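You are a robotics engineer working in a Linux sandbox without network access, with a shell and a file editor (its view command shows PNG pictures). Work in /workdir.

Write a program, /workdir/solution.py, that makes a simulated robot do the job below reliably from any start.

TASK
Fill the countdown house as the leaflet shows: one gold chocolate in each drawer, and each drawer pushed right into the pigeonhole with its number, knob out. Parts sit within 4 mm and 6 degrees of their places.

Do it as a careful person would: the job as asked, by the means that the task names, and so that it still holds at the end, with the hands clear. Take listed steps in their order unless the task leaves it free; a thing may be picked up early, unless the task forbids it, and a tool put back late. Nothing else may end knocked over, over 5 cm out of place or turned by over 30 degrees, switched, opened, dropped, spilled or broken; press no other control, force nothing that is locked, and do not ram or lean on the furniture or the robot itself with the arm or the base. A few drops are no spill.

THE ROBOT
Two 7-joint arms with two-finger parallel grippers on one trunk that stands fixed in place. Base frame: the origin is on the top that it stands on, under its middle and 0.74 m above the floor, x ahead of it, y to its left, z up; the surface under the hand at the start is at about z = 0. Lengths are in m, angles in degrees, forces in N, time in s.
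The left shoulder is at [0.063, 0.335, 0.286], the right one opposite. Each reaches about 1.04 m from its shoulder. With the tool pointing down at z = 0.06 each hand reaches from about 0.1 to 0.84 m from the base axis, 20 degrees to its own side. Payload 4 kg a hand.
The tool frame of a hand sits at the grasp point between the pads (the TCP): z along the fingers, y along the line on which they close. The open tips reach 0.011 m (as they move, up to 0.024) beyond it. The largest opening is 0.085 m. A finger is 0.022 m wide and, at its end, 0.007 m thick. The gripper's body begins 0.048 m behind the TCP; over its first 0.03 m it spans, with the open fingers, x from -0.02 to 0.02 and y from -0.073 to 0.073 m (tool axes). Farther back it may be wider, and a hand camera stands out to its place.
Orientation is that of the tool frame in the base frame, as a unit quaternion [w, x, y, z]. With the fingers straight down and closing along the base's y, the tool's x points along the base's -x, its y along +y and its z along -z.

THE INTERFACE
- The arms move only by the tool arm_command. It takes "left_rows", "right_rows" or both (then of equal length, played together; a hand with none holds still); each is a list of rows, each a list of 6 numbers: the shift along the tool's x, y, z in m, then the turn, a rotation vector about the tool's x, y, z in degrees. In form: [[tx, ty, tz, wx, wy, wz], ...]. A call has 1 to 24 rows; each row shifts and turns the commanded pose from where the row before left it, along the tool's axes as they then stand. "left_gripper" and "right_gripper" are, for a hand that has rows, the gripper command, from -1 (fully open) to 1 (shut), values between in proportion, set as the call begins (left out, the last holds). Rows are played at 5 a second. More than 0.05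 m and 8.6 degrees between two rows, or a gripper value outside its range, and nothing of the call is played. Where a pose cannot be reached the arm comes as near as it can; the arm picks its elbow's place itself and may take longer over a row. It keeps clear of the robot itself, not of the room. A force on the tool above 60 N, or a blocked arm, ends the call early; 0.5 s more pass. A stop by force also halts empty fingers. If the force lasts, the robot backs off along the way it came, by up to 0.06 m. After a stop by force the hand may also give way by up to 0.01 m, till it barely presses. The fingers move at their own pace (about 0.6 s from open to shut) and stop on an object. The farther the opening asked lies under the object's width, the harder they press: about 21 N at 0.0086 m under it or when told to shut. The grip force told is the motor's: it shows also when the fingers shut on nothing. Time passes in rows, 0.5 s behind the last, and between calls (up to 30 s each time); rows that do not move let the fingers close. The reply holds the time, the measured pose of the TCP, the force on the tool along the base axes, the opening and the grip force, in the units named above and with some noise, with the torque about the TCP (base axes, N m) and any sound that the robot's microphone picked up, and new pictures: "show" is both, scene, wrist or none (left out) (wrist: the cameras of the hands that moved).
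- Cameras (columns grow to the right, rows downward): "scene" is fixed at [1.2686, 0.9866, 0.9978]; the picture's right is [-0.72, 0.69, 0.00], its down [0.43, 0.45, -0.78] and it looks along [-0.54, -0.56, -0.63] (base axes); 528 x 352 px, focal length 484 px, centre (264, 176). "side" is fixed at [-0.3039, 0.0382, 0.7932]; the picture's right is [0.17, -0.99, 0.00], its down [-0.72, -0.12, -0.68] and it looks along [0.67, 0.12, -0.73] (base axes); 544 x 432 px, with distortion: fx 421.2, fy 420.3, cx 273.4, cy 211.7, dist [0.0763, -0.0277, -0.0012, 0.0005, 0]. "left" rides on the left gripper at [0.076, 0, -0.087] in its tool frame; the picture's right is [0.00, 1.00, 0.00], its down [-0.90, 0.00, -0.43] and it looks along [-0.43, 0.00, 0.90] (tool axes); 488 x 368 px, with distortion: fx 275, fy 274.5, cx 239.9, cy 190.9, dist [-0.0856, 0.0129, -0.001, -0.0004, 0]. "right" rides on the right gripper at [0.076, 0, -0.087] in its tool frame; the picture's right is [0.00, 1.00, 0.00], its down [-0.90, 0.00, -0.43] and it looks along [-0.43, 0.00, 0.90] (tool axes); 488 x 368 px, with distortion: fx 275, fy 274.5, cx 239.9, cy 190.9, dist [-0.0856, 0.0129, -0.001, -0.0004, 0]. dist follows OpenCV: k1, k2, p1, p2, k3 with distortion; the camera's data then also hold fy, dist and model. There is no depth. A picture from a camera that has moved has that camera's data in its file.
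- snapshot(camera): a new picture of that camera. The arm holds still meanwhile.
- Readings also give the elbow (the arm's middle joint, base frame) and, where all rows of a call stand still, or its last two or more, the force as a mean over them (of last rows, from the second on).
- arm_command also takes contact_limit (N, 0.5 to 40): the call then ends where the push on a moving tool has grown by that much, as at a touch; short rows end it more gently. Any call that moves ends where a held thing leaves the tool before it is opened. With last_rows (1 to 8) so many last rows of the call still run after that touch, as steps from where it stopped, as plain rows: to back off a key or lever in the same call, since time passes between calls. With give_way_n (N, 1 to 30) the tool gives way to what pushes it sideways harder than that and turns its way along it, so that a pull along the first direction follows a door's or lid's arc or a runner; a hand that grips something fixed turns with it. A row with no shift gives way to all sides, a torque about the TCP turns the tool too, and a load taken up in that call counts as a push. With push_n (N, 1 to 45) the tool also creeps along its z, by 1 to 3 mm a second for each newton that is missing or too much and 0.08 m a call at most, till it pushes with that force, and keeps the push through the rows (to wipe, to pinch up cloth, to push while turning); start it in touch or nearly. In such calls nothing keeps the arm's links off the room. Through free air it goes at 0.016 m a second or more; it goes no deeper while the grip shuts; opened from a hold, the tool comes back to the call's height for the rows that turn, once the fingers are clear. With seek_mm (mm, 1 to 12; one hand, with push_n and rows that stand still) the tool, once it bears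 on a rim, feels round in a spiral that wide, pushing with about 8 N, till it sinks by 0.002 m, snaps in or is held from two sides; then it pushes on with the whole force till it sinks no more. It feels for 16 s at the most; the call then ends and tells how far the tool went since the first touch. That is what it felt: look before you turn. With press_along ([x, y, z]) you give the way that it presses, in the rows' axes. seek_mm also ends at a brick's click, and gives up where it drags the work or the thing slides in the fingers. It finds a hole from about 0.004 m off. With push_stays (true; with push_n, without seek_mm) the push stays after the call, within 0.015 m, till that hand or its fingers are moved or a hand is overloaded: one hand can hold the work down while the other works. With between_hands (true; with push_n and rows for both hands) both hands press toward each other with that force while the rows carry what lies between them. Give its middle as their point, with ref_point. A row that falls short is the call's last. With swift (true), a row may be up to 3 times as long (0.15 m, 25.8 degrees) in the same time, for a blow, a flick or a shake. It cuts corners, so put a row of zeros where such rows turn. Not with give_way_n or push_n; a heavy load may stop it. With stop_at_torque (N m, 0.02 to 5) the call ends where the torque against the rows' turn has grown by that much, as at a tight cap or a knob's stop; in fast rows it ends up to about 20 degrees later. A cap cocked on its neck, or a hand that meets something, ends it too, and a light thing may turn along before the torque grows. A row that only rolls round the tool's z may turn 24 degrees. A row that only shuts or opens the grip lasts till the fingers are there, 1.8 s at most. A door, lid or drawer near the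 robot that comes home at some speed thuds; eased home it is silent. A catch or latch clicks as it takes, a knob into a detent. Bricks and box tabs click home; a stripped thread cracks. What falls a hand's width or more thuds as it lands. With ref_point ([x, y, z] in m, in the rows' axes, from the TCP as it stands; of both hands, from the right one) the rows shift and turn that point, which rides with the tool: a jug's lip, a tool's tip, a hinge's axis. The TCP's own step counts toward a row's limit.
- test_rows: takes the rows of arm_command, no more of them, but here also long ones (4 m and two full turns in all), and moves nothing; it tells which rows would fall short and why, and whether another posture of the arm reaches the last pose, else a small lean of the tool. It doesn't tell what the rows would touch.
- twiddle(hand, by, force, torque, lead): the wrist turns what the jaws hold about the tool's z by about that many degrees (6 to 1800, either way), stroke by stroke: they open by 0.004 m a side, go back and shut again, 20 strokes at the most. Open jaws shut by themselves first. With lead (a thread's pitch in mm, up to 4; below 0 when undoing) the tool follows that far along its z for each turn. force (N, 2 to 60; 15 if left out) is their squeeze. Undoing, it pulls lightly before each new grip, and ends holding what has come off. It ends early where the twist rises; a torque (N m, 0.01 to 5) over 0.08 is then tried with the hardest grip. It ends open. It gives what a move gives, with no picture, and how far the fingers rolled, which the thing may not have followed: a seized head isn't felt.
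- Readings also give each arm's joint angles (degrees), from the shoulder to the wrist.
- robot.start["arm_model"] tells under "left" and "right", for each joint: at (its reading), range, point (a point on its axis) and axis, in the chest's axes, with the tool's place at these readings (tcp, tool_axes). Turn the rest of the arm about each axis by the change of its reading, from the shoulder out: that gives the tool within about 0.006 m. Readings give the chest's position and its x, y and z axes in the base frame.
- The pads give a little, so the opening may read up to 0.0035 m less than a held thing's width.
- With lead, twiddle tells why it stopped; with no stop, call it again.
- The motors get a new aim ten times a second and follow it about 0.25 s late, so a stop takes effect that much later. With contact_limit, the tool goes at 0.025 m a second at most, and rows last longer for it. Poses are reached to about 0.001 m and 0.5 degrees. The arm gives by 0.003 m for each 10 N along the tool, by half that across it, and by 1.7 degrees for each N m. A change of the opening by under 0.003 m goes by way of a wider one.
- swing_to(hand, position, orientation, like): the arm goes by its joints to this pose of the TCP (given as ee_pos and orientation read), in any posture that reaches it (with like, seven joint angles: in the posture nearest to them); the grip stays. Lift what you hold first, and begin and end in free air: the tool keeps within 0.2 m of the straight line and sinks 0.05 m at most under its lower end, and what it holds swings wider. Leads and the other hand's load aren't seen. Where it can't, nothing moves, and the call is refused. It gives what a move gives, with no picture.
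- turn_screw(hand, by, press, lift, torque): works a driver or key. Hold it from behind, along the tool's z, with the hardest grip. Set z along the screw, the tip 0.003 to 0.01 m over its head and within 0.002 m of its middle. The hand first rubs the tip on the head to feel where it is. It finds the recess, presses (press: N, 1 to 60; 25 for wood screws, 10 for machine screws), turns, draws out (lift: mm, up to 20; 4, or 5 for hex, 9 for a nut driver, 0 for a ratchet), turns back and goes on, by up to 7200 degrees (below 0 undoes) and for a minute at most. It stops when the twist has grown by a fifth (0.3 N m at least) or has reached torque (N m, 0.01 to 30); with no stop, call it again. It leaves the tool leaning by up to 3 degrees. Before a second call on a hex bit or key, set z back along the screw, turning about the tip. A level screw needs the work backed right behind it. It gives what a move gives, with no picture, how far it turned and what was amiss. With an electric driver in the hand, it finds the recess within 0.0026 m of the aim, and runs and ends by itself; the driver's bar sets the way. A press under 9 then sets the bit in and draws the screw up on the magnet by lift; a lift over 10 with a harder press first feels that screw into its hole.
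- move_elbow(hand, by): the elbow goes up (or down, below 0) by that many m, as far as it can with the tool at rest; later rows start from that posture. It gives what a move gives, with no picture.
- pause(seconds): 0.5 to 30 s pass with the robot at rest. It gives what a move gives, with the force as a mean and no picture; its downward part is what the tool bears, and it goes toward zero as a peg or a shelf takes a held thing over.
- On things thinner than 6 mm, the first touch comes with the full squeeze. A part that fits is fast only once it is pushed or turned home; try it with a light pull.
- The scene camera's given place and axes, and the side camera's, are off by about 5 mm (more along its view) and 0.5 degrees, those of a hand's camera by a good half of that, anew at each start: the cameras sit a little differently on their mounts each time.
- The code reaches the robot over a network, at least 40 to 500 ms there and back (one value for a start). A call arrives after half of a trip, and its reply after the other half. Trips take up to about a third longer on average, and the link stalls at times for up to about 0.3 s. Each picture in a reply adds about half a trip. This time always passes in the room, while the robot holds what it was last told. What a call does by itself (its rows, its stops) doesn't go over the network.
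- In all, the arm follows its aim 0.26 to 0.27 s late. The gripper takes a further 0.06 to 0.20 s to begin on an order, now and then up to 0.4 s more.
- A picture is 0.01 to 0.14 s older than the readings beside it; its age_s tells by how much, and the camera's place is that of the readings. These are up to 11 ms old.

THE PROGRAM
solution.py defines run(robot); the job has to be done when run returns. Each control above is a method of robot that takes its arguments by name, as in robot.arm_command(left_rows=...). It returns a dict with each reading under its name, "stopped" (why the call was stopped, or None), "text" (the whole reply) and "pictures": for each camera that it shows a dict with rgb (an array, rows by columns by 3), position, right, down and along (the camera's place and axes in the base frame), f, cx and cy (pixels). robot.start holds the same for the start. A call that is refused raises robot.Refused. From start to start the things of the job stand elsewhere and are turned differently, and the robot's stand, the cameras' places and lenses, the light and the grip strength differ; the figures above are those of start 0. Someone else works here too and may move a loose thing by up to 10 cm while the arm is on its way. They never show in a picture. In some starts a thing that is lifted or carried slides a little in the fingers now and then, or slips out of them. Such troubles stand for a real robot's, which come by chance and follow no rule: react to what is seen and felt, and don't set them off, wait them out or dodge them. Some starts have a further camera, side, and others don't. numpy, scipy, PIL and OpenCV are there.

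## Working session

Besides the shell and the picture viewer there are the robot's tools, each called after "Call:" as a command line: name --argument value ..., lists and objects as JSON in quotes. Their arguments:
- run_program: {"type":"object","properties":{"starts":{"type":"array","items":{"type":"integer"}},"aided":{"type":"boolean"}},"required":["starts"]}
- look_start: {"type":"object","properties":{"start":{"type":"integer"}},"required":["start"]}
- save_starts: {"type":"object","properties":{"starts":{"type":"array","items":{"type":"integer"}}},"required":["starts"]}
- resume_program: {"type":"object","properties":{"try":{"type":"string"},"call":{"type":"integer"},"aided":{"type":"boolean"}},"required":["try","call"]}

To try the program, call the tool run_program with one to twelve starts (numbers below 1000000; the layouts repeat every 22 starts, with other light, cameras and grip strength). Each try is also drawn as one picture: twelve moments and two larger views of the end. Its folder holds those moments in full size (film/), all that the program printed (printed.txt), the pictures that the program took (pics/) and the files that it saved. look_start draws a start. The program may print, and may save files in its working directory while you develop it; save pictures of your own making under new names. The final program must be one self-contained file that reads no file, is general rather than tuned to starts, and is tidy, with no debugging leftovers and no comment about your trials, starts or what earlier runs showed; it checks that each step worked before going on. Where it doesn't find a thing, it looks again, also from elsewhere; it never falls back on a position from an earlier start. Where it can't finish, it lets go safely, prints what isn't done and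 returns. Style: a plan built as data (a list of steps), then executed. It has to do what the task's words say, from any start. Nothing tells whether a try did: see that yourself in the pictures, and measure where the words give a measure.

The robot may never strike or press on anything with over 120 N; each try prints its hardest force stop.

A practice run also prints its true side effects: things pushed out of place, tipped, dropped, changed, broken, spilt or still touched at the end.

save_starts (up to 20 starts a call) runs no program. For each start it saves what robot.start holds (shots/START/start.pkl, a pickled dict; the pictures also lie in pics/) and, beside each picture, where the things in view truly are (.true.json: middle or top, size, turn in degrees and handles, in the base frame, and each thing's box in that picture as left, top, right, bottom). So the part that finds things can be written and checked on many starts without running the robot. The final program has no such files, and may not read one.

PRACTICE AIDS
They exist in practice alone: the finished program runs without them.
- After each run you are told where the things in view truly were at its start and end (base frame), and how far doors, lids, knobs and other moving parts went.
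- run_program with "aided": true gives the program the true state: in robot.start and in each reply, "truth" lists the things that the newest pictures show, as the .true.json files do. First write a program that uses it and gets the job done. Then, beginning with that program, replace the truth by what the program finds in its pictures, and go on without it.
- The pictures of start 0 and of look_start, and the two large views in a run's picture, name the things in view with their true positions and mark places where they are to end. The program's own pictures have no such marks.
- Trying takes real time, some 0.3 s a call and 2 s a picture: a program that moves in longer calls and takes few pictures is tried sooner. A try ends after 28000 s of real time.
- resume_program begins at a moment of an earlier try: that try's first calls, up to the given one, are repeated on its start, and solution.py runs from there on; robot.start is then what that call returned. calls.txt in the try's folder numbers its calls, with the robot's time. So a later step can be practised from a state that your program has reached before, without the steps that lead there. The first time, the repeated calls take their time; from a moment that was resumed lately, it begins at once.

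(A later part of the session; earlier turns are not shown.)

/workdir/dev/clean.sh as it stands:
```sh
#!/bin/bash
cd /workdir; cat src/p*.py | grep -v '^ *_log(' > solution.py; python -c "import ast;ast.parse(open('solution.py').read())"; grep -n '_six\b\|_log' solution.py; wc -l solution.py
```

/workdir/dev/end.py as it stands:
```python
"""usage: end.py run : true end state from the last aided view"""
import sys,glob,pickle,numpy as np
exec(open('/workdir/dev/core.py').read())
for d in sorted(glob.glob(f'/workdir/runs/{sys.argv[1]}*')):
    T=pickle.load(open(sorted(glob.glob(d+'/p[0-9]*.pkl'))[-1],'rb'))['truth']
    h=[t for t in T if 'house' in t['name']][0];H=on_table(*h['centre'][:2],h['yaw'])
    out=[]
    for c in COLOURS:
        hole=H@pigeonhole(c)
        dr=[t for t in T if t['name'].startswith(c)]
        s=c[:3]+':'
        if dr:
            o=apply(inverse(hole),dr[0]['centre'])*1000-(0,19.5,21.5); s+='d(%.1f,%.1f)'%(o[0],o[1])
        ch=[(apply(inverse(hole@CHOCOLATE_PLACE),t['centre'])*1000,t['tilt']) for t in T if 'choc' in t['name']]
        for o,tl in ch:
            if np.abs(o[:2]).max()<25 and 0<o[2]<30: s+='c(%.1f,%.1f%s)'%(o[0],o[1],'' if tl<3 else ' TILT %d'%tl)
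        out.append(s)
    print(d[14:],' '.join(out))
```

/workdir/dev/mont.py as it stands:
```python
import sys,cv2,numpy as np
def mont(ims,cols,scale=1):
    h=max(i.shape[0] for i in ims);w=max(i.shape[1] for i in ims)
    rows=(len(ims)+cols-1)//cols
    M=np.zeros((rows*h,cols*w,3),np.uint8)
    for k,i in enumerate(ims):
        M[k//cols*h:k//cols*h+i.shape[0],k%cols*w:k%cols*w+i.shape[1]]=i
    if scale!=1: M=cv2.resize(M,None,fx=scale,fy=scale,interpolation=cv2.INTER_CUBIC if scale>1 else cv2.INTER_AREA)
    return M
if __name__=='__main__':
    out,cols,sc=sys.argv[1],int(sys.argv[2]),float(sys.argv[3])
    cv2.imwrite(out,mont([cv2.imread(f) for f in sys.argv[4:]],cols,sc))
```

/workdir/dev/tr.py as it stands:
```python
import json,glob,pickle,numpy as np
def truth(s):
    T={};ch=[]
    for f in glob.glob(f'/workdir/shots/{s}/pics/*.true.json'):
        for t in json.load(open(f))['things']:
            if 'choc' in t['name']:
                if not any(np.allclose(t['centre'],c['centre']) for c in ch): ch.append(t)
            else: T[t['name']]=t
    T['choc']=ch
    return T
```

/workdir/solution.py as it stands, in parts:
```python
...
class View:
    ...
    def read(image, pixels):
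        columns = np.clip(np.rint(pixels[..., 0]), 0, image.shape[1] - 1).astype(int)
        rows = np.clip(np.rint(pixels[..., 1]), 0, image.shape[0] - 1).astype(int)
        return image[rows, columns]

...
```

```bash
cd /workdir && export OMP_NUM_THREADS=1 && python dev/end.py 034 2>&1 | cut -c1-220; python dev/t57.py 034 2>&1 | cut -c1-190
```

```text
034_start311 red:d(0.6,0.1)c(3.0,0.7) ora:d(-0.5,0.5) yel:d(-1.0,-0.0)c(-0.3,-0.4) gre:d(-0.2,-0.8)c(1.3,-0.8) tea:d(-0.8,0.4)c(-1.0,-0.5) blu:d(0.9,0.1)c(0.5,1.4) pur:d(0.3,-0.4)c(0.5,0.1) pin:d(-0.2,-0.8)c(-0.6,0.4)
034_start314 red:d(-0.1,1.0)c(1.2,-1.7) ora:d(0.8,0.8)c(2.2,-0.5) yel:d(0.2,-0.7)c(-1.1,-0.3) gre:d(1.1,-0.8)c(2.6,-0.7) tea:d(-0.9,0.4)c(2.1,0.3) blu:d(0.0,0.2)c(1.4,-1.1) pur:d(-0.5,0.1) pin:d(-0.3,-0.7)c(-0.9,0.3)
034_start316 red:d(-0.3,-0.3)c(1.3,0.5) ora:d(-0.3,-0.2)c(0.5,0.0) yel:d(1.1,-0.3)c(1.3,0.7) gre:d(-0.3,0.1)c(1.9,0.0) tea:d(0.9,-1.9)c(1.4,-3.1) blu:d(1.1,-0.4)c(1.1,-0.8) pur:d(1.1,-0.3)c(0.5,0.2) pin:d(1.1,-0.1)
034_start321 red:d(-0.9,0.5)c(0.2,2.6) ora:d(0.3,-0.4)c(1.2,-0.5) yel:d(0.3,-0.6)c(-1.3,-2.7) gre:d(-0.7,-1.2)c(-2.4,-0.2) tea:d(0.4,-0.1)c(-0.2,-1.9) blu:d(-1.0,0.2)c(-1.7,1.6) pur:d(0.3,-0.6)c(-0.7,-1.4) pin:d(-1.1,-0.
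034_start323 red:d(-0.8,0.2)c(-1.0,0.1) ora:d(-0.6,-0.6)c(-0.9,-0.7) yel:d(0.4,-0.9)c(0.6,0.4) gre:d(0.1,-0.8) tea:d(0.5,-0.2)c(3.4,0.2) blu:d(-0.6,-0.6)c(1.4,-0.6) pur:d(-0.0,-0.0)c(-1.1,-0.6) pin:d(-0.3,0.1)c(-1.4,-0.5
034_start324 red:d(-0.4,0.4)c(-0.3,0.5) ora:d(-0.9,0.4)c(1.1,0.2) yel:d(0.5,0.2)c(-0.3,1.3) gre:d(-0.1,0.2)c(0.9,-0.9) tea:d(0.6,0.3) blu:d(-0.2,-1.7)c(0.8,-2.7) pur:d(-0.5,0.3)c(-0.3,1.3) pin:d(-1.1,0.3)c(-2.9,1.6)
034_start325 red:d(-0.2,0.2)c(-0.3,0.5) ora:d(-0.8,-0.2)c(-1.5,0.7) yel:d(-0.7,-0.0)c(-0.8,0.2) gre:d(0.1,-0.6)c(2.1,-1.2) tea:d(-0.2,0.2)c(1.9,1.0) blu:d(-0.1,0.4)c(-0.1,0.6) pur:d(0.7,-0.1)c(-0.8,0.2) pin:d(0.1,-0.6)
034_start328 red:d(0.1,0.3)c(0.9,1.2) ora:d(-1.3,0.3)c(-0.3,-1.0) yel:d(-1.3,-0.1)c(-2.7,0.7) gre:d(-1.4,-0.4)c(-1.0,1.4) tea:d(-0.6,-2.5)c(-0.0,-2.9) blu:d(0.1,-0.1)c(-0.3,-1.0) pur:d(0.0,-0.4) pin:d(-1.4,-0.4)c(-0.8,-0
034_start311 blu w 12.0 off [-1.6 -0.9] hand [2.5 0.7] choc [1.1 1.9] drawer [0. 0.] end [-0.5  1. ] -1.3, 0.1, 0.5
034_start321 yel w 12.0 off [4.3 1.3] hand [-3.3 -1.3] choc [-4.7 -1.7] drawer [0. 0.] end [-0.4 -0.4] 0.0, -0.3, 0.2
034_start321 tea w 12.0 off [4.6 1.3] hand [-5.  -0.6] choc [-3.5  0.8] drawer [0. 0.] end [1.1 2.1] -0.2, -0.5, 2.9
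034_start321 tea w 12.0 off [1.1 2.1] hand [-2.2 -4.3] choc [-2.1 -2.9] drawer [0. 0.] end [-1.  -0.8] -1.1, -0.1, 1.2
034_start321 blu w 12.0 off [ 0.9 -3.2] hand [-1.2  4. ] choc [-1.9  4.6] drawer [0. 0.] end [-1.   1.4] 0.7, -0.2, 1.5
034_start321 pur w 12.0 off [-4.4  0.2] hand [ 4.6 -0.4] choc [ 3.6 -2.2] drawer [0. 0.] end [-0.7 -2. ] -0.6, 0.2, 0.7
034_start324 yel w 12.0 off [-5. -1.] hand [6.  0.7] choc [5.3 1.8] drawer [0. 0.] end [0.4 0.8] -0.4, -0.4, 2.0
034_start324 gre w 12.0 off [-1.4  3.1] hand [ 1.7 -4. ] choc [ 1.8 -4.1] drawer [0. 0.] end [ 0.4 -1. ] 0.6, -1.2, 0.9
034_start324 pur w 12.0 off [-5.4 -0.6] hand [ 5.9 -0.2] choc [6.1 1.6] drawer [0. 0.] end [0.7 1. ] 0.7, 0.1, 1.6
034_start328 yel w 12.0 off [ 2.  -2.9] hand [-2.3  3.5] choc [-3.6  3.6] drawer [0. 0.] end [-1.5  0.7] 0.0, 0.7, 0.4
```

```bash
cd /workdir && cp -r src dev/src_034 && dev/clean.sh && awk 'length>110{print FILENAME": "FNR": "length}' solution.py; python - <<'EOF'
import ast,re,collections
s=open('/workdir/solution.py').read()
t=ast.parse(s)
words=collections.Counter(re.findall(r'[A-Za-z_]\w*',s))
names=set()
for n in ast.walk(t):
    if isinstance(n,(ast.FunctionDef,ast.ClassDef)): names.add(n.name)
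    if isinstance(n,ast.Name) and isinstance(n.ctx,ast.Store): names.add(n.id)
    if isinstance(n,ast.Attribute) and isinstance(n.ctx,ast.Store): names.add(n.attr)
    if isinstance(n,(ast.Import,ast.ImportFrom)):
        for a in n.names: names.add((a.asname or a.name).split('.')[0])
print('once:',[n for n in sorted(names) if words[n]==1])
# unused locals
for f in ast.walk(t):
    if isinstance(f,ast.FunctionDef):
        st={n.id for n in ast.walk(f) if isinstance(n,ast.Name) and isinstance(n.ctx,ast.Store)}
        ld={n.id for n in ast.walk(f) if isinstance(n,ast.Name) and isinstance(n.ctx,ast.Load)}
        args={a.arg for a in f.args.args}
        u=(st|args)-ld-{'_','self','cls'}
        if u: print('unused in',f.name,u)
print(re.findall(r'.*(?:truth|open\(|pickle|start \d|trial|debug|TODO|_T\b).*',s))
print(re.findall(r'\n\n\n\n+',s), len(re.findall(r'[ \t]+\n',s)))
EOF
python -m pyflakes solution.py 2>&1 | head; grep -n -B3 "^# -----" solution.py | cut -c1-120
```

```text
2530 solution.py
solution.py: 859: 111
solution.py: 1537: 111
solution.py: 1629: 114
solution.py: 1753: 111
solution.py: 1892: 111
solution.py: 1964: 118
solution.py: 2361: 114
solution.py: 2407: 111
once: ['__add__', '__missing__', 'contain', 'width_at']
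unused in paints {'eye'}
[]
[] 0
python3.13: No module named pyflakes
20-HANDS = ("left", "right")
21-
22-
23:# ---------------------------------------------------------------- geometry
--
195-NOTHING = Blocks()
196-
197-
198:# ---------------------------------------------------------------- the things
--
415-    return boxes(*[(x, np.multiply(side, y), z) for x, y, z in ranges for side in (-1, 1)])
416-
417-
418:# ---------------------------------------------------------------- pictures
--
576-        return found, here[best] * (merit[best] > 0)
577-
578-
579:# ---------------------------------------------------------------- fitting shapes to pictures
--
958-    return nudge(values[:6])
959-
960-
961:# ---------------------------------------------------------------- what is known of the table
--
1162-            self.forget(name)
1163-
1164-
1165:# ---------------------------------------------------------------- the arms
--
1399-                    np.eye(4) if self.mount is None else self.mount, self.opening)
1400-
1401-
1402:# ---------------------------------------------------------------- the robot at its table
--
1556-            hand.mount = calibrate(seen + self.sightings(hand, target, 0.2, azimuths))
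1557-
1558-
1559:# ---------------------------------------------------------------- carrying things
--
1973-        return carry if carry or name in COLOURS else self.plan_freeing([name])
1974-
1975-
1976:# ---------------------------------------------------------------- the steps
--
2466-        return self.inspected
2467-
2468-
2469:# ---------------------------------------------------------------- the plan
```

```bash
cd /workdir && cat src/p1_geometry.py src/p2_things.py src/p6_station.py
```

```text
"""Fill the countdown house: a chocolate into each drawer, each drawer into its pigeonhole.

Lengths are in metres and angles in degrees. Poses are 4 x 4 matrices in the base frame.
The house and the drawers have x to the right, y away from their front and z up.
"""
import itertools
import time
from collections import Counter
from contextlib import contextmanager, suppress
from copy import copy
from dataclasses import dataclass, replace
from typing import Callable

import cv2
import numpy as np
from scipy.spatial.transform import Rotation

MM = 0.001
UP = np.array([0.0, 0.0, 1.0])
HANDS = ("left", "right")


# ---------------------------------------------------------------- geometry

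def turn(x=0.0, y=0.0, z=0.0):
    """The pose that turns by a rotation vector."""
    pose = np.eye(4)
    pose[:3, :3] = cv2.Rodrigues(np.radians([x, y, z], dtype=float))[0]
    return pose


def shift(x=0.0, y=0.0, z=0.0):
    pose = np.eye(4)
    pose[:3, 3] = x, y, z
    return pose


def nudge(six):
    """The pose of a shift in millimetres and a turn in degrees."""
    return shift(*np.asarray(six[:3]) * MM) @ turn(*six[3:])


def six_of(pose):
    return np.r_[pose[:3, 3] / MM, turn_between(np.eye(4), pose)]


def on_table(x, y, yaw):
    return shift(x, y) @ turn(z=yaw)


def inverse(pose):
    out = np.eye(4)
    out[:3, :3] = pose[:3, :3].T
    out[:3, 3] = -pose[:3, :3].T @ pose[:3, 3]
    return out


def apply(pose, points):
    return np.asarray(points) @ pose[:3, :3].T + pose[:3, 3]


def azimuth_of(direction):
    return np.degrees(np.arctan2(direction[1], direction[0]))


def yaw_of(pose):
    return azimuth_of(pose[:3, 0])


def levelled(pose, point=(0, 0, 0)):
    """The pose set upright on the table, with this point of it kept over the same place."""
    return on_table(*apply(pose, point)[:2], yaw_of(pose)) @ shift(-point[0], -point[1])


def tilt_of(direction):
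    """The angle between a direction and the vertical."""
    return np.degrees(np.arccos(np.clip(direction[2], -1, 1)))


def turn_between(a, b):
    """The rotation vector from pose a to pose b, in a's axes."""
    return Rotation.from_matrix(a[:3, :3].T @ b[:3, :3]).as_rotvec(degrees=True)


def apart(a, b):
    """Distance and angle between two poses."""
    return np.linalg.norm(a[:3, 3] - b[:3, 3]), np.linalg.norm(turn_between(a, b))


def blend(a, b, part):
    out = a @ turn(*turn_between(a, b) * part)
    out[:3, 3] = a[:3, 3] + (b[:3, 3] - a[:3, 3]) * part
    return out


def wrap(angle):
    return (angle + 180.0) % 360.0 - 180.0


def unit(vectors):
    return vectors / (np.linalg.norm(vectors, axis=-1, keepdims=True) + 1e-12)


def raised(pose, height):
    return shift(z=height) @ pose


def spun(pose, middle, angle, axis=UP):
    """The pose turned about a line through its point `middle`."""
    pivot = apply(pose, middle)
    return shift(*pivot) @ turn(*axis * angle) @ shift(*-pivot) @ pose


def between(poses, stride=0.04, angle=8.0):
    """Poses in small steps along straight lines through these, without the first."""
    steps = []
    for a, b in zip(poses, poses[1:]):
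        count = int(np.ceil(max(*np.divide(apart(a, b), (stride, angle)), 1e-6)))
        steps += [blend(a, b, (k + 1) / count) for k in range(count)]
    return steps


class Blocks:
    """Boxes, each with its pose and its half sizes."""

    def __init__(self, poses=np.zeros((0, 4, 4)), halves=np.zeros((0, 3))):
        self.poses, self.halves = poses, halves

    def __add__(self, other):
        return Blocks(np.vstack([self.poses, other.poses]), np.vstack([self.halves, other.halves]))

    def at(self, poses):
        """These boxes moved to a pose, or to each of several."""
        poses = np.reshape(poses, (-1, 1, 4, 4))
        return Blocks((poses @ self.poses).reshape(-1, 4, 4), np.tile(self.halves, (len(poses), 1)))

    def grown(self, margin):
        return Blocks(self.poses, self.halves + margin)

    def corners(self):
        local = self.halves[:, None] * list(itertools.product((-1, 1), repeat=3))
        return local @ self.poses[:, :3, :3].transpose(0, 2, 1) + self.poses[:, None, :3, 3]

    def local(self, points):
        return (np.reshape(points, (1, -1, 3)) - self.poses[:, None, :3, 3]) @ self.poses[:, :3, :3]

    def contain(self, points):
        return (np.abs(self.local(points)) <= self.halves[:, None]).all(axis=2).any(axis=0)

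    def hide(self, points, eye):
        """Which of the points lie behind or in a box, seen from `eye`."""
        start, half = self.local(eye), self.halves[:, None] - 0.1 * MM
        way = self.local(points) - start
        way[np.abs(way) < 1e-9] = 1e-9
        one, two = (-half - start) / way, (half - start) / way
        enter, leave = np.minimum(one, two).max(axis=2), np.maximum(one, two).min(axis=2)
        return ((enter < leave) & (enter < 1) & (leave > 0)).any(axis=0)

    def gap(self, other, far=0.03):
        """The least gap between these boxes and the others, up to `far`; below 0 they overlap."""
        over = np.abs(other.local(self.poses[:, :3, 3])) - other.halves[:, None]
        j, i = np.nonzero(over.max(axis=2) < np.linalg.norm(self.halves, axis=1) + far)
        a, b = self.poses[i, :3, :3], other.poses[j, :3, :3]
        faces = [turned.transpose(0, 2, 1) for turned in (a, b)]
        crossed = np.cross(faces[0][:, :, None], faces[1][:, None]).reshape(-1, 9, 3)
        axes = unit(np.concatenate(faces + [crossed + 1e-6], axis=1))
        offset = (other.poses[j] - self.poses[i])[:, :3, 3:]
        gaps = (np.abs(axes @ offset) - np.abs(axes @ a) @ self.halves[i, :, None]
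                - np.abs(axes @ b) @ other.halves[j, :, None])
        return gaps.max(axis=1).min(initial=far)


def boxes(*ranges, frame=np.eye(4)):
    """Blocks from their x, y and z ranges in millimetres, in the axes of `frame`."""
    ranges = np.array(ranges, float) * MM
    return Blocks(np.array([frame @ shift(*middle) for middle in ranges.mean(axis=2)]),
                  np.ptp(ranges, axis=2) / 2)


def post(radius, height):
    """An upright eight-sided block, with its sizes in millimetres."""
    ranges = (-radius, radius), (-0.414 * radius, 0.414 * radius), (0, height)
    return sum((boxes(ranges, frame=turn(z=angle)) for angle in range(0, 180, 45)), Blocks())


def rod(a, b, radius):
    """An eight-sided block round the line from a to b."""
    along = unit(np.subtract(b, a))
    across = unit(np.cross(along, (0.1, 0.9, 0.2)))
    pose = shift(*a)
    pose[:3, :3] = np.array([across, np.cross(along, across), along]).T
    return post(radius / MM, np.linalg.norm(np.subtract(b, a)) / MM).at(pose)


NOTHING = Blocks()


# ---------------------------------------------------------------- the things

# The leaflet's order, which is that of the numbers on drawers and pigeonholes.
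COLOURS = ("red", "orange", "yellow", "green", "teal", "blue", "purple", "pink")

# Ranges of: hue from, hue to, least and most saturation, least brightness.
PAINT = {
    "red": [(-6, 15, 0.36, 1, 0.10)], "orange": [(17, 38, 0.45, 1, 0.15)],
    "yellow": [(40, 66, 0.38, 1, 0.15)], "green": [(102, 138, 0.29, 1, 0.06)],
    "teal": [(155, 198, 0.27, 1, 0.06)], "blue": [(205, 240, 0.25, 1, 0.07)],
    "purple": [(250, 300, 0.20, 1, 0.06)],
    "pink": [(-36, -3, 0.15, 0.62, 0.22), (-40, -17, 0.3, 1, 0.10)],
    "gold": [(24, 54, 0.45, 1, 0.12)], "wood": [(24, 54, 0.22, 0.66, 0.18)],
    "navy": [(180, 250, 0.10, 1, 0.04)], "white": [(-180, 180, 0, 0.22, 0.50)],
    "table": [(66, 160, 0.10, 0.29, 0.20)],
}
TABLE_TINT = np.array([0.885, 1, 0.83], np.float32)     # the colours are balanced on the table


def chain(*corners):
    return list(zip(corners, corners[1:]))


def mirrored(edges):
    return list(edges) + [tuple((-x, y, z) for x, y, z in edge) for edge in edges]


def grid(xs, ys, zs, frame=np.eye(4)):
    return apply(frame, np.array(list(itertools.product(xs, ys, zs)), float) * MM)


class Shape:
    """A thing's blocks, points along its edges, and points of known paint on its surface."""

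    def __init__(self, blocks, middle, edges, spacing, painted):
        self.blocks, self.painted, self.middle = blocks, painted, np.array(middle) * MM
        points, ways = [], []
        for a, b in np.array(edges, float) * MM:
            count = max(1, int(np.linalg.norm(b - a) / (spacing * MM)))
            points += [a + (b - a) * (k + 1) / (count + 1) for k in range(count)]
            ways += [unit(b - a)] * count
        self.points, self.ways = np.array(points), np.array(ways)

    def edges(self, eye):
        """The edge points that show from `eye`, and the directions of their edges."""
        seen = ~self.blocks.hide(self.points, eye)
        return self.points[seen], self.ways[seen]

    def paints(self, eye):
        return [(paint, points[~self.blocks.hide(points, eye)]) for paint, points in self.painted]

    def lowest(self, pose):
        return self.blocks.at(pose).corners()[..., 2].min()

    def resting(self, pose, floor=0.0):
        """The pose moved up or down till the thing touches the floor."""
        return raised(pose, floor - self.lowest(pose))


class Chocolate(Shape):
    """A cylinder with a dome: its edges are its outline and the rim of its base."""

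    PROFILE = np.array([(11.7, 0), (11.9, 11), (11.4, 12.6), (10.5, 14), (9.3, 15.5), (7.8, 17),
                        (6.1, 18.3), (4.3, 19.5), (1.8, 20.7)]) * MM        # radii and heights
    CIRCLE = np.array([turn(z=angle)[:3, 0] for angle in range(0, 360, 10)])

    def __init__(self):
        self.middle = np.array([0, 0, 10]) * MM
        self.painted = [("gold", self.CIRCLE[::3] * 8.5 * MM + self.middle)]
        self.blocks = post(11.1, 14) + boxes(((-7, 7), (-7, 7), (14, 21)))

    def edges(self, eye):
        ray = unit(self.middle - eye)
        across = unit(np.cross(ray, (1.0, 0.01, 0.0)))
        circle = np.vstack([self.CIRCLE, self.CIRCLE[:1]])
        outward = circle[:, :1] * across + circle[:, 1:2] * np.cross(ray, across)
        rings = unit(outward * (1, 1, 0))[:, None] * self.PROFILE[:, :1] + UP * self.PROFILE[:, 1:]
        outermost = (unit(rings - eye) * outward[:, None]).sum(axis=2).argmax(axis=1)
        loop = rings[np.arange(len(rings)), outermost]
        run = np.r_[0, np.cumsum(np.linalg.norm(np.cross(np.diff(loop, axis=0), ray), axis=1))]
        even = np.linspace(0, run[-1], len(self.CIRCLE), endpoint=False)
        points, ways = (np.transpose([np.interp(even, run, column) for column in rows.T])
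                        for rows in (loop, np.cross(ray, outward)))
        rim = self.CIRCLE[(self.CIRCLE @ ray < -0.2) & (ray[2] > 0.2)]
        return np.vstack([points, rim * self.PROFILE[0, 0]]), np.vstack([unit(ways), np.cross(UP, rim)])

    def paints(self, eye):
        return self.painted

    def lowest(self, pose):
        radii, heights = self.PROFILE.T
        return pose[2, 3] + (heights * pose[2, 2] - radii * np.hypot(*pose[2, :2])).min()

    def width_at(self, height):
        return 2 * np.interp(height, self.PROFILE[:, 1], self.PROFILE[:, 0])

    def height_at(self, width):
        return np.interp(width / 2, *self.PROFILE[:0:-1].T)


# A drawer's origin is the middle of its front's lower edge.
DRAWER_WIDTH, DRAWER_LENGTH, DRAWER_HEIGHT, KNOB_WIDTH = 50 * MM, 57 * MM, 37 * MM, 14 * MM
INSIDE = np.array([22.2, 25.6]) * MM        # from its middle to its walls
CHOCOLATE_PLACE = shift(0, 28.5 * MM, 3.5 * MM)


def drawer_shape(colour):
    out, inner, top, rim = 24.8, 22.2, 40.3, 36.4
    blocks = boxes(((-out, out), (0, 2.8), (0, top)), ((-out, out), (54.1, 56.9), (0, rim)),
                   ((-out, -inner), (0, 56.9), (0, rim)), ((inner, out), (0, 56.9), (0, rim)),
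                   ((-out, out), (0, 56.9), (0, 3.2)), ((-6.5, 6.5), (-18, 0), (8.5, 21.5)))
    edges = [((-out, y, z), (out, y, z)) for y, z in ((0, top), (0, 0), (56.9, rim), (56.9, 0))]
    edges += [((-inner, y, z), (inner, y, z)) for y, z in ((2.8, top), (54.1, rim), (54.1, 3.2))]
    edges += mirrored(chain((out, 5, rim), (out, 56.9, rim), (out, 56.9, 0), (out, 0, 0),
                            (out, 0, top)) + [((inner, 5, rim), (inner, 54.1, rim))])
    body = np.vstack([grid((-23.5, 23.5), (8, 22, 36, 50), (rim,)),
                      grid((-15, 0, 15), (1.5,), (top,)), grid((-15, 0, 15), (55.5,), (rim,)),
                      grid((-out, -inner, inner, out), (9, 29, 48), (9, 28)),
                      grid((-17, 17), (0, 2.8, 54.1, 56.9), (9, 28)),
                      grid((-17, 17), (9, 29, 48), (0,))])
    knob = np.vstack([grid((-3, 3), (-10, -14), (8.5, 21.5)), grid((-3, 3), (-18,), (12, 18)),
                      grid((-6.5, 6.5), (-10, -14), (12, 18))])
    return Shape(blocks, (0, 28.5, 19), edges, 5, [(colour, body), ("wood", knob)])


# The house's origin is the middle of its plinth's underside.
HOUSE_FRONT, HOLE_PITCH, HOLE_FLOORS, HOLE_HEIGHT = -50.5, 58, (85, 35), 45


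def pigeonhole(colour):
    """Where a drawer sits in the house when it is right in."""
    row, column = divmod(COLOURS.index(colour), 4)
    return shift((column - 1.5) * HOLE_PITCH * MM, HOUSE_FRONT * MM, HOLE_FLOORS[row] * MM)


def in_hole(hole, out, up=0.0):
    """A drawer that stands so many millimetres out of a pigeonhole and above its floor."""
    return hole @ shift(0, -out * MM, up * MM)


def protrusion(hole, drawer):
    return -(inverse(hole) @ drawer)[1, 3] / MM


def house_shape():
    front, back, ridge, slope, eaves = HOUSE_FRONT, 12.4, 216.7, 0.63, 131.2
    blocks = boxes(((-132.7, 132.7), (front - 0.5, 53.4), (0, 34.8)),
                   ((-118.5, 118.5), (front - 0.7, back), (80, 84.7)),
                   ((-118.5, 118.5), (front, back), (129.3, 135)),
                   ((-118.5, 118.5), (back - 5, back), (35, 135)),
                   ((-80, 80), (front, back), (135, 160)), ((-40, 40), (front, back), (160, 186)))
    edges, roof = [], []
    for wall in np.arange(-2, 3) * HOLE_PITCH:
        blocks += boxes(((wall - 2.8, wall + 2.8), (front, back), (35, 130)))
        edges += [((wall + side, front, z + 2), (wall + side, front, z + HOLE_HEIGHT))
                  for side in (-2.85, 2.85) for z in HOLE_FLOORS]
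    for middle in (np.arange(4) - 1.5) * HOLE_PITCH:
        edges += [((middle - 27, front - y, z), (middle + 27, front - y, z))
                  for y, z in ((0.8, 80), (0.8, 84.7), (0, 129.3), (0, 135))]
    for side in (-1, 1):
        frame = shift(z=ridge * MM) @ turn(y=side * np.degrees(np.arctan(slope)))
        blocks += boxes(((0, side * 155), (front - 3.3, back + 2), (-5, 0)), frame=frame)
        roof.append(grid(side * np.linspace(10, 145, 7), (front + 4, -19, back - 4), (0,), frame))
    low = ridge - eaves * slope
    edges += mirrored(chain((0, front - 3.3, ridge), (eaves, front - 3.3, low),
                            (eaves, back + 2, low), (0, back + 2, ridge))
                      + [((0, front - 3.3, ridge - 6), (128, front - 3.3, ridge - 6 - 128 * slope))]
                      + chain((0, front - 0.5, 0), (132.7, front - 0.5, 0), (132.7, front - 0.5, 34.8),
                              (132.7, 53.4, 34.8), (0, 53.4, 34.8)))
    wood = np.vstack([grid(np.linspace(-120, 120, 7), (front - 0.5, 53.4), (10, 25)),
                      grid(np.linspace(-120, 120, 7), (30, 45), (35,)),
                      grid((-133, 133), (-35, 0, 35), (10, 25)),
                      grid((-119, 119), (-35, 0), (55, 100))])
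    gable = np.vstack([grid((-75, 75), (front,), (141, 150)), grid((-45, 45), (front,), (160,)),
                       grid((-20, 20), (front,), (183,))])
    return Shape(blocks, (0, -18, 100), edges, 9,
                 [("red", np.vstack(roof)), ("wood", wood), ("navy", gable)])


def leaflet_shape():
    """A card that leans back on a foot; its origin is the middle of its lower edge."""
    lean = turn(x=-30)
    corners = grid((-210, 210), (0,), (0, 297), lean)[[0, 1, 3, 2, 0]] / MM
    margin = np.vstack([grid((-204, 204), (0,), np.linspace(15, 285, 10), lean),
                        grid(np.linspace(-190, 190, 10), (0,), (4, 292), lean)])
    plan = grid(np.linspace(105, 185, 5), (0,), (25, 35), lean)
    blocks = (boxes(((-210, 210), (0, 25), (12, 297)), frame=lean)
              + boxes(((-210, 210), (20, 184), (0, 25)), ((-210, 210), (90, 184), (0, 140))))
    return Shape(blocks, (0, 75, 130), chain(*corners), 15, [("white", margin), ("red", plan)])


TRAY_FLOOR = 4 * MM
CHOCOLATE = Chocolate()
SHAPES = {colour: drawer_shape(colour) for colour in COLOURS}
DRAWER = SHAPES["red"]
SHAPES.update(house=house_shape(), leaflet=leaflet_shape(), chocolate=CHOCOLATE)
TIPPED_CHOCOLATE = [CHOCOLATE.resting(turn(x=angle)) for angle in (58, 92, 126, 180)]   # how it can lie

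# The hand, in its tool frame.
CAMERA = shift(0.076, 0, -0.0866) @ turn(y=-25.5) @ turn(z=90)
HAND_BODY = boxes(((-58, -30), (-24, 24), (-120, -79)), ((64, 100), (-17, 17), (-114, -80)),
                  ((30, 82), (-48, 48), (-170, -138)), ((-38, 38), (-38, 38), (-170, -92)))


def fingertip(opening):
    """How far the fingertips reach beyond the tool point."""
    return np.sqrt(0.057 ** 2 - (opening / 2 - 0.005) ** 2) - 0.0326


def fingers(opening):
    tip, pad = fingertip(opening) / MM, opening / 2 / MM
    ranges = [((-11, 11), (pad, pad + 7), (tip - 37, tip)),
              ((-7.5, 7.5), (pad + 7, pad + 13), (tip - 37, tip - 6)),
              ((-14, 14), (pad, pad + 17), (tip - 50, tip - 37)),
              ((-15, 15), (pad / 2, pad + 31), (tip - 62, tip - 43)),
              ((-18, 18), (0, pad / 2 + 52), (-56, -44)),
              ((-20, 20), (0, pad / 4 + 63), (-92, -56))]
    return boxes(*[(x, np.multiply(side, y), z) for x, y, z in ranges for side in (-1, 1)])


# ---------------------------------------------------------------- the robot at its table

class Station:
    """The two hands and what they know: looking around, and getting to places safely."""

    def __init__(self, robot):
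        self.robot, self.world = robot, World()
        reading = dict(robot.start)
        self.hands = [Hand(robot, reading, side) for side in HANDS]
        self.busy = None            # the hand that moved last

    def other(self, hand):
        return self.hands[hand is self.hands[0]]

    def backward(self):
        """The way toward the wall that the house and the leaflet turn their backs on."""
        return unit(sum((pose[:3, 1] for name, pose in self.world.poses.items()
                         if name in ("house", "leaflet")), np.zeros(3)))

    def choose_parks(self):
        """Let each hand wait away from the other where the room is open on its side."""
        for hand, limits in zip(self.hands, ((0, 70), (-70, 0))):
            hand.arm.set_park(np.clip(azimuth_of(-self.backward()), *limits))

    def fixtures(self, hand):
        """What a hand must avoid besides the things: the robot itself and the room behind them."""
        idle, back = self.other(hand).arm, self.backward()
        blocks = MAST + hand.arm.column + idle.column + idle.body(idle.parked).grown(0.015)
        if back.any():
            limit = max(arm.shoulder @ back for arm in (hand.arm, idle)) + 0.16
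            frame = shift(*back * limit) @ turn(z=azimuth_of(back))
            blocks += boxes(((0, 500), (-1500, 1500), (0, 1500)), frame=frame)
        return blocks

    def room(self, hand, *spared):
        return self.world.solids(*spared) + self.fixtures(hand)

    def posture_through(self, hand, legs, room):
        """A posture at the first pose of these legs from which the arm gets through all of them."""
        poses = [pose for leg in legs for pose in leg.poses]
        return next((posture for posture in hand.arm.postures(poses[0])
                     if hand.arm.follow(poses, posture, room)), None)

    def hands_for(self, place):
        return sorted(self.hands, key=lambda hand: np.linalg.norm(hand.arm.shoulder - place))

    def robot_blocks(self, *spared):
        return sum((hand.arm.column + (NOTHING if hand in spared else hand.arm.body(hand.posture))
                    for hand in self.hands), MAST)

    def rise(self, hand):
        """Draw a hand out from among the things, by the way with the most room that the arm can go."""
        room, untried = self.room(hand), list(range(5))
        while hand.pose[2, 3] < SAFE_HEIGHT - 0.02:
            pose = hand.pose
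            inward = shift(*unit((hand.arm.shoulder - pose[:3, 3]) * (1, 1, 0)) * 0.04)
            ways = [[pose, clear, hand.arm.aloft(clear)] for clear in (
                pose, pose @ shift(z=-0.04), raised(pose, 0.05), raised(pose, 0.15),
                inward @ raised(pose, 0.06))]

            def merit(index):
                gap = Leg(between(ways[index], 0.015)[1:], hand.opening, room).gap()
                return gap > 0, hand.arm.follow(ways[index], hand.posture, NOTHING, 0), round(gap, 2)

            if not untried:
                raise Setback(f"the {hand.side} hand can't be drawn clear")
            untried.remove(best := max(untried, key=merit))
            hand.glide(ways[best][1:])

    def park(self, hand):
        if apart(hand.pose, hand.arm.park)[0] > 0.01:
            self.rise(hand)
            hand.swing(hand.arm.park, hand.arm.parked)

    def swing(self, hand, pose, posture):
        self.park(self.other(hand))
        self.rise(hand)
        self.busy = hand
        hand.swing(pose, posture)

    def look(self, hand, held=None, load=NOTHING):
        view = hand.view()
        view.hiders = self.robot_blocks(hand) + load
        self.world.mishap |= hand.carry is not None and not hand.holds(hand.carry.grip)
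        self.world.observe(view, view.hiders, held)
        return view

    def visit(self, hand, poses):
        """Take a picture from the first of these poses that the hand can get to."""
        room = self.room(hand)
        for pose in poses:
            top = hand.arm.aloft(pose) if pose[2, 3] < SAFE_HEIGHT else pose
            leg = Leg([top, pose], hand.opening, room, 0.025)
            posture = self.posture_through(hand, [leg], room) if leg.gap() >= 0 else None
            if posture is not None:
                self.swing(hand, top, posture)
                if top is not pose:
                    hand.move(pose)
                return self.look(hand)
        return None

    def look_at(self, target, distance=0.45, aside=0):
        """Look down on a place with the nearer hand."""
        for hand in self.hands_for(target):
            ahead = azimuth_of(target - hand.arm.shoulder) + aside
            view = self.visit(hand, (looking(target, ahead + angle, tilt, distance)
                                     for angle in (0, 40, -40) for tilt in (12, 25, 0, -15, 38)))
            if view:
                return view
        return None

    def look_about(self, target):
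        """Close pictures of a place from up to three sides, past the house and the leaflet."""
        screens, views = self.world.solids(*COLOURS, *self.world.chocolates()), []
        for hand in self.hands_for(target):
            for azimuth in azimuth_of(target - hand.arm.shoulder) + np.array([0, 120, 240]):
                poses = (looking(target, azimuth + angle, tilt, 0.22)
                         for tilt in (38, 22, 5, -15) for angle in (0, 30, -30, 55, -55))
                if view := self.visit(hand, (pose for pose in poses
                                             if not screens.hide(target, (pose @ CAMERA)[:3, 3])[0])):
                    views.append(view)
            if len(views) > 1:
                break
        return views

    def sightings(self, hand, target, distance, azimuths):
        """Look at a place from several sides; which things each picture shows, and where."""
        world, seen = self.world, []
        for azimuth in azimuths:
            known = dict(world.poses)
            view = self.visit(hand, (looking(target, azimuth + angle, tilt, distance)
                                     for angle in (0, 25, -25, 45) for tilt in (15, 30, 0, -15)))
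            for name, pose in {**known, **world.poses}.items() if view else ():
                hiders = view.hiders + world.solids(name)
                if name in COLOURS + ("house",) and Find(view, SHAPES[name], pose, hiders).share > 0.5:
                    find = find_unplaced(view, SHAPES[name], find_again(view, name, pose, hiders).pose, hiders)
                    if find.holds(0.65, 0.5):
                        seen.append((view, name, find.pose, hiders))
        return seen

    def calibrate(self, hand):
        """Find where a hand's camera sits, from pictures of the same things from all round and close by."""
        house, shoulder = self.world.poses["house"], hand.arm.shoulder
        target = apply(house, (0, -0.1, 0.05))
        outward = (target - shoulder) * (1, 1, 0)
        target = target - unit(outward) * max(np.linalg.norm(outward) - 0.46, 0)
        seen = self.sightings(hand, target, 0.36, yaw_of(house) + np.array([90, 0, 270, 180]))
        if len({id(view) for view, *_ in seen}) < 2:
            raise Setback(f"too little was seen to calibrate the {hand.side} camera")
        hand.mount = calibrate(seen)
        drawers = [apply(pose, DRAWER.middle) for name, pose in self.world.poses.items() if name in COLOURS]
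        if drawers:
            target = min(drawers, key=lambda middle: np.linalg.norm(middle - shoulder))
            azimuths = azimuth_of(target - shoulder) + np.array([0, 120])
            hand.mount = calibrate(seen + self.sightings(hand, target, 0.2, azimuths))
```

```bash
cd /workdir && for n in 859 1537 1629 1753 1892 1964 2361 2407; do sed -n "${n}p" solution.py; done; grep -n "contain(\|width_at(" dev/debug.py dev/core.py src/*.py
```

```text
        return pose, [Sighting(view, CHOCOLATE, refine([view], CHOCOLATE, pose, hiders, (0.5,) * 3 + (0,) * 3),
                    find = find_unplaced(view, SHAPES[name], find_again(view, name, pose, hiders).pose, hiders)
    """Fingertips whose foremost edge is so far before the drawer and lowest edge so far under the knob's axis."""
            moving = [Leg([approach[-1], way[0]], grip.width, room, min(lying.gap(room), 0.5 * MM) - MM, load),
                 if apart(pose, hole)[0] < effort - 0.27 and self.effort(colour, pose, slides) < effort - 0.15)
                rest = raised(rest, max(0, 2 * MM - fingers(grip.width).at(rest @ grip.tool).corners()[..., 2].min()))
        hand.carry, hand.trail = Carry(hand, "chocolate", grip, [], start=down @ inverse(grip.tool)), [down, over]
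                if stopped := hand.glide([in_hole(hole, out, up) @ shift(aside) @ tool], stride * MM, touch=3):
src/p1_geometry.py:147:    def contain(self, points):
src/p2_things.py:94:    def width_at(self, height):
```

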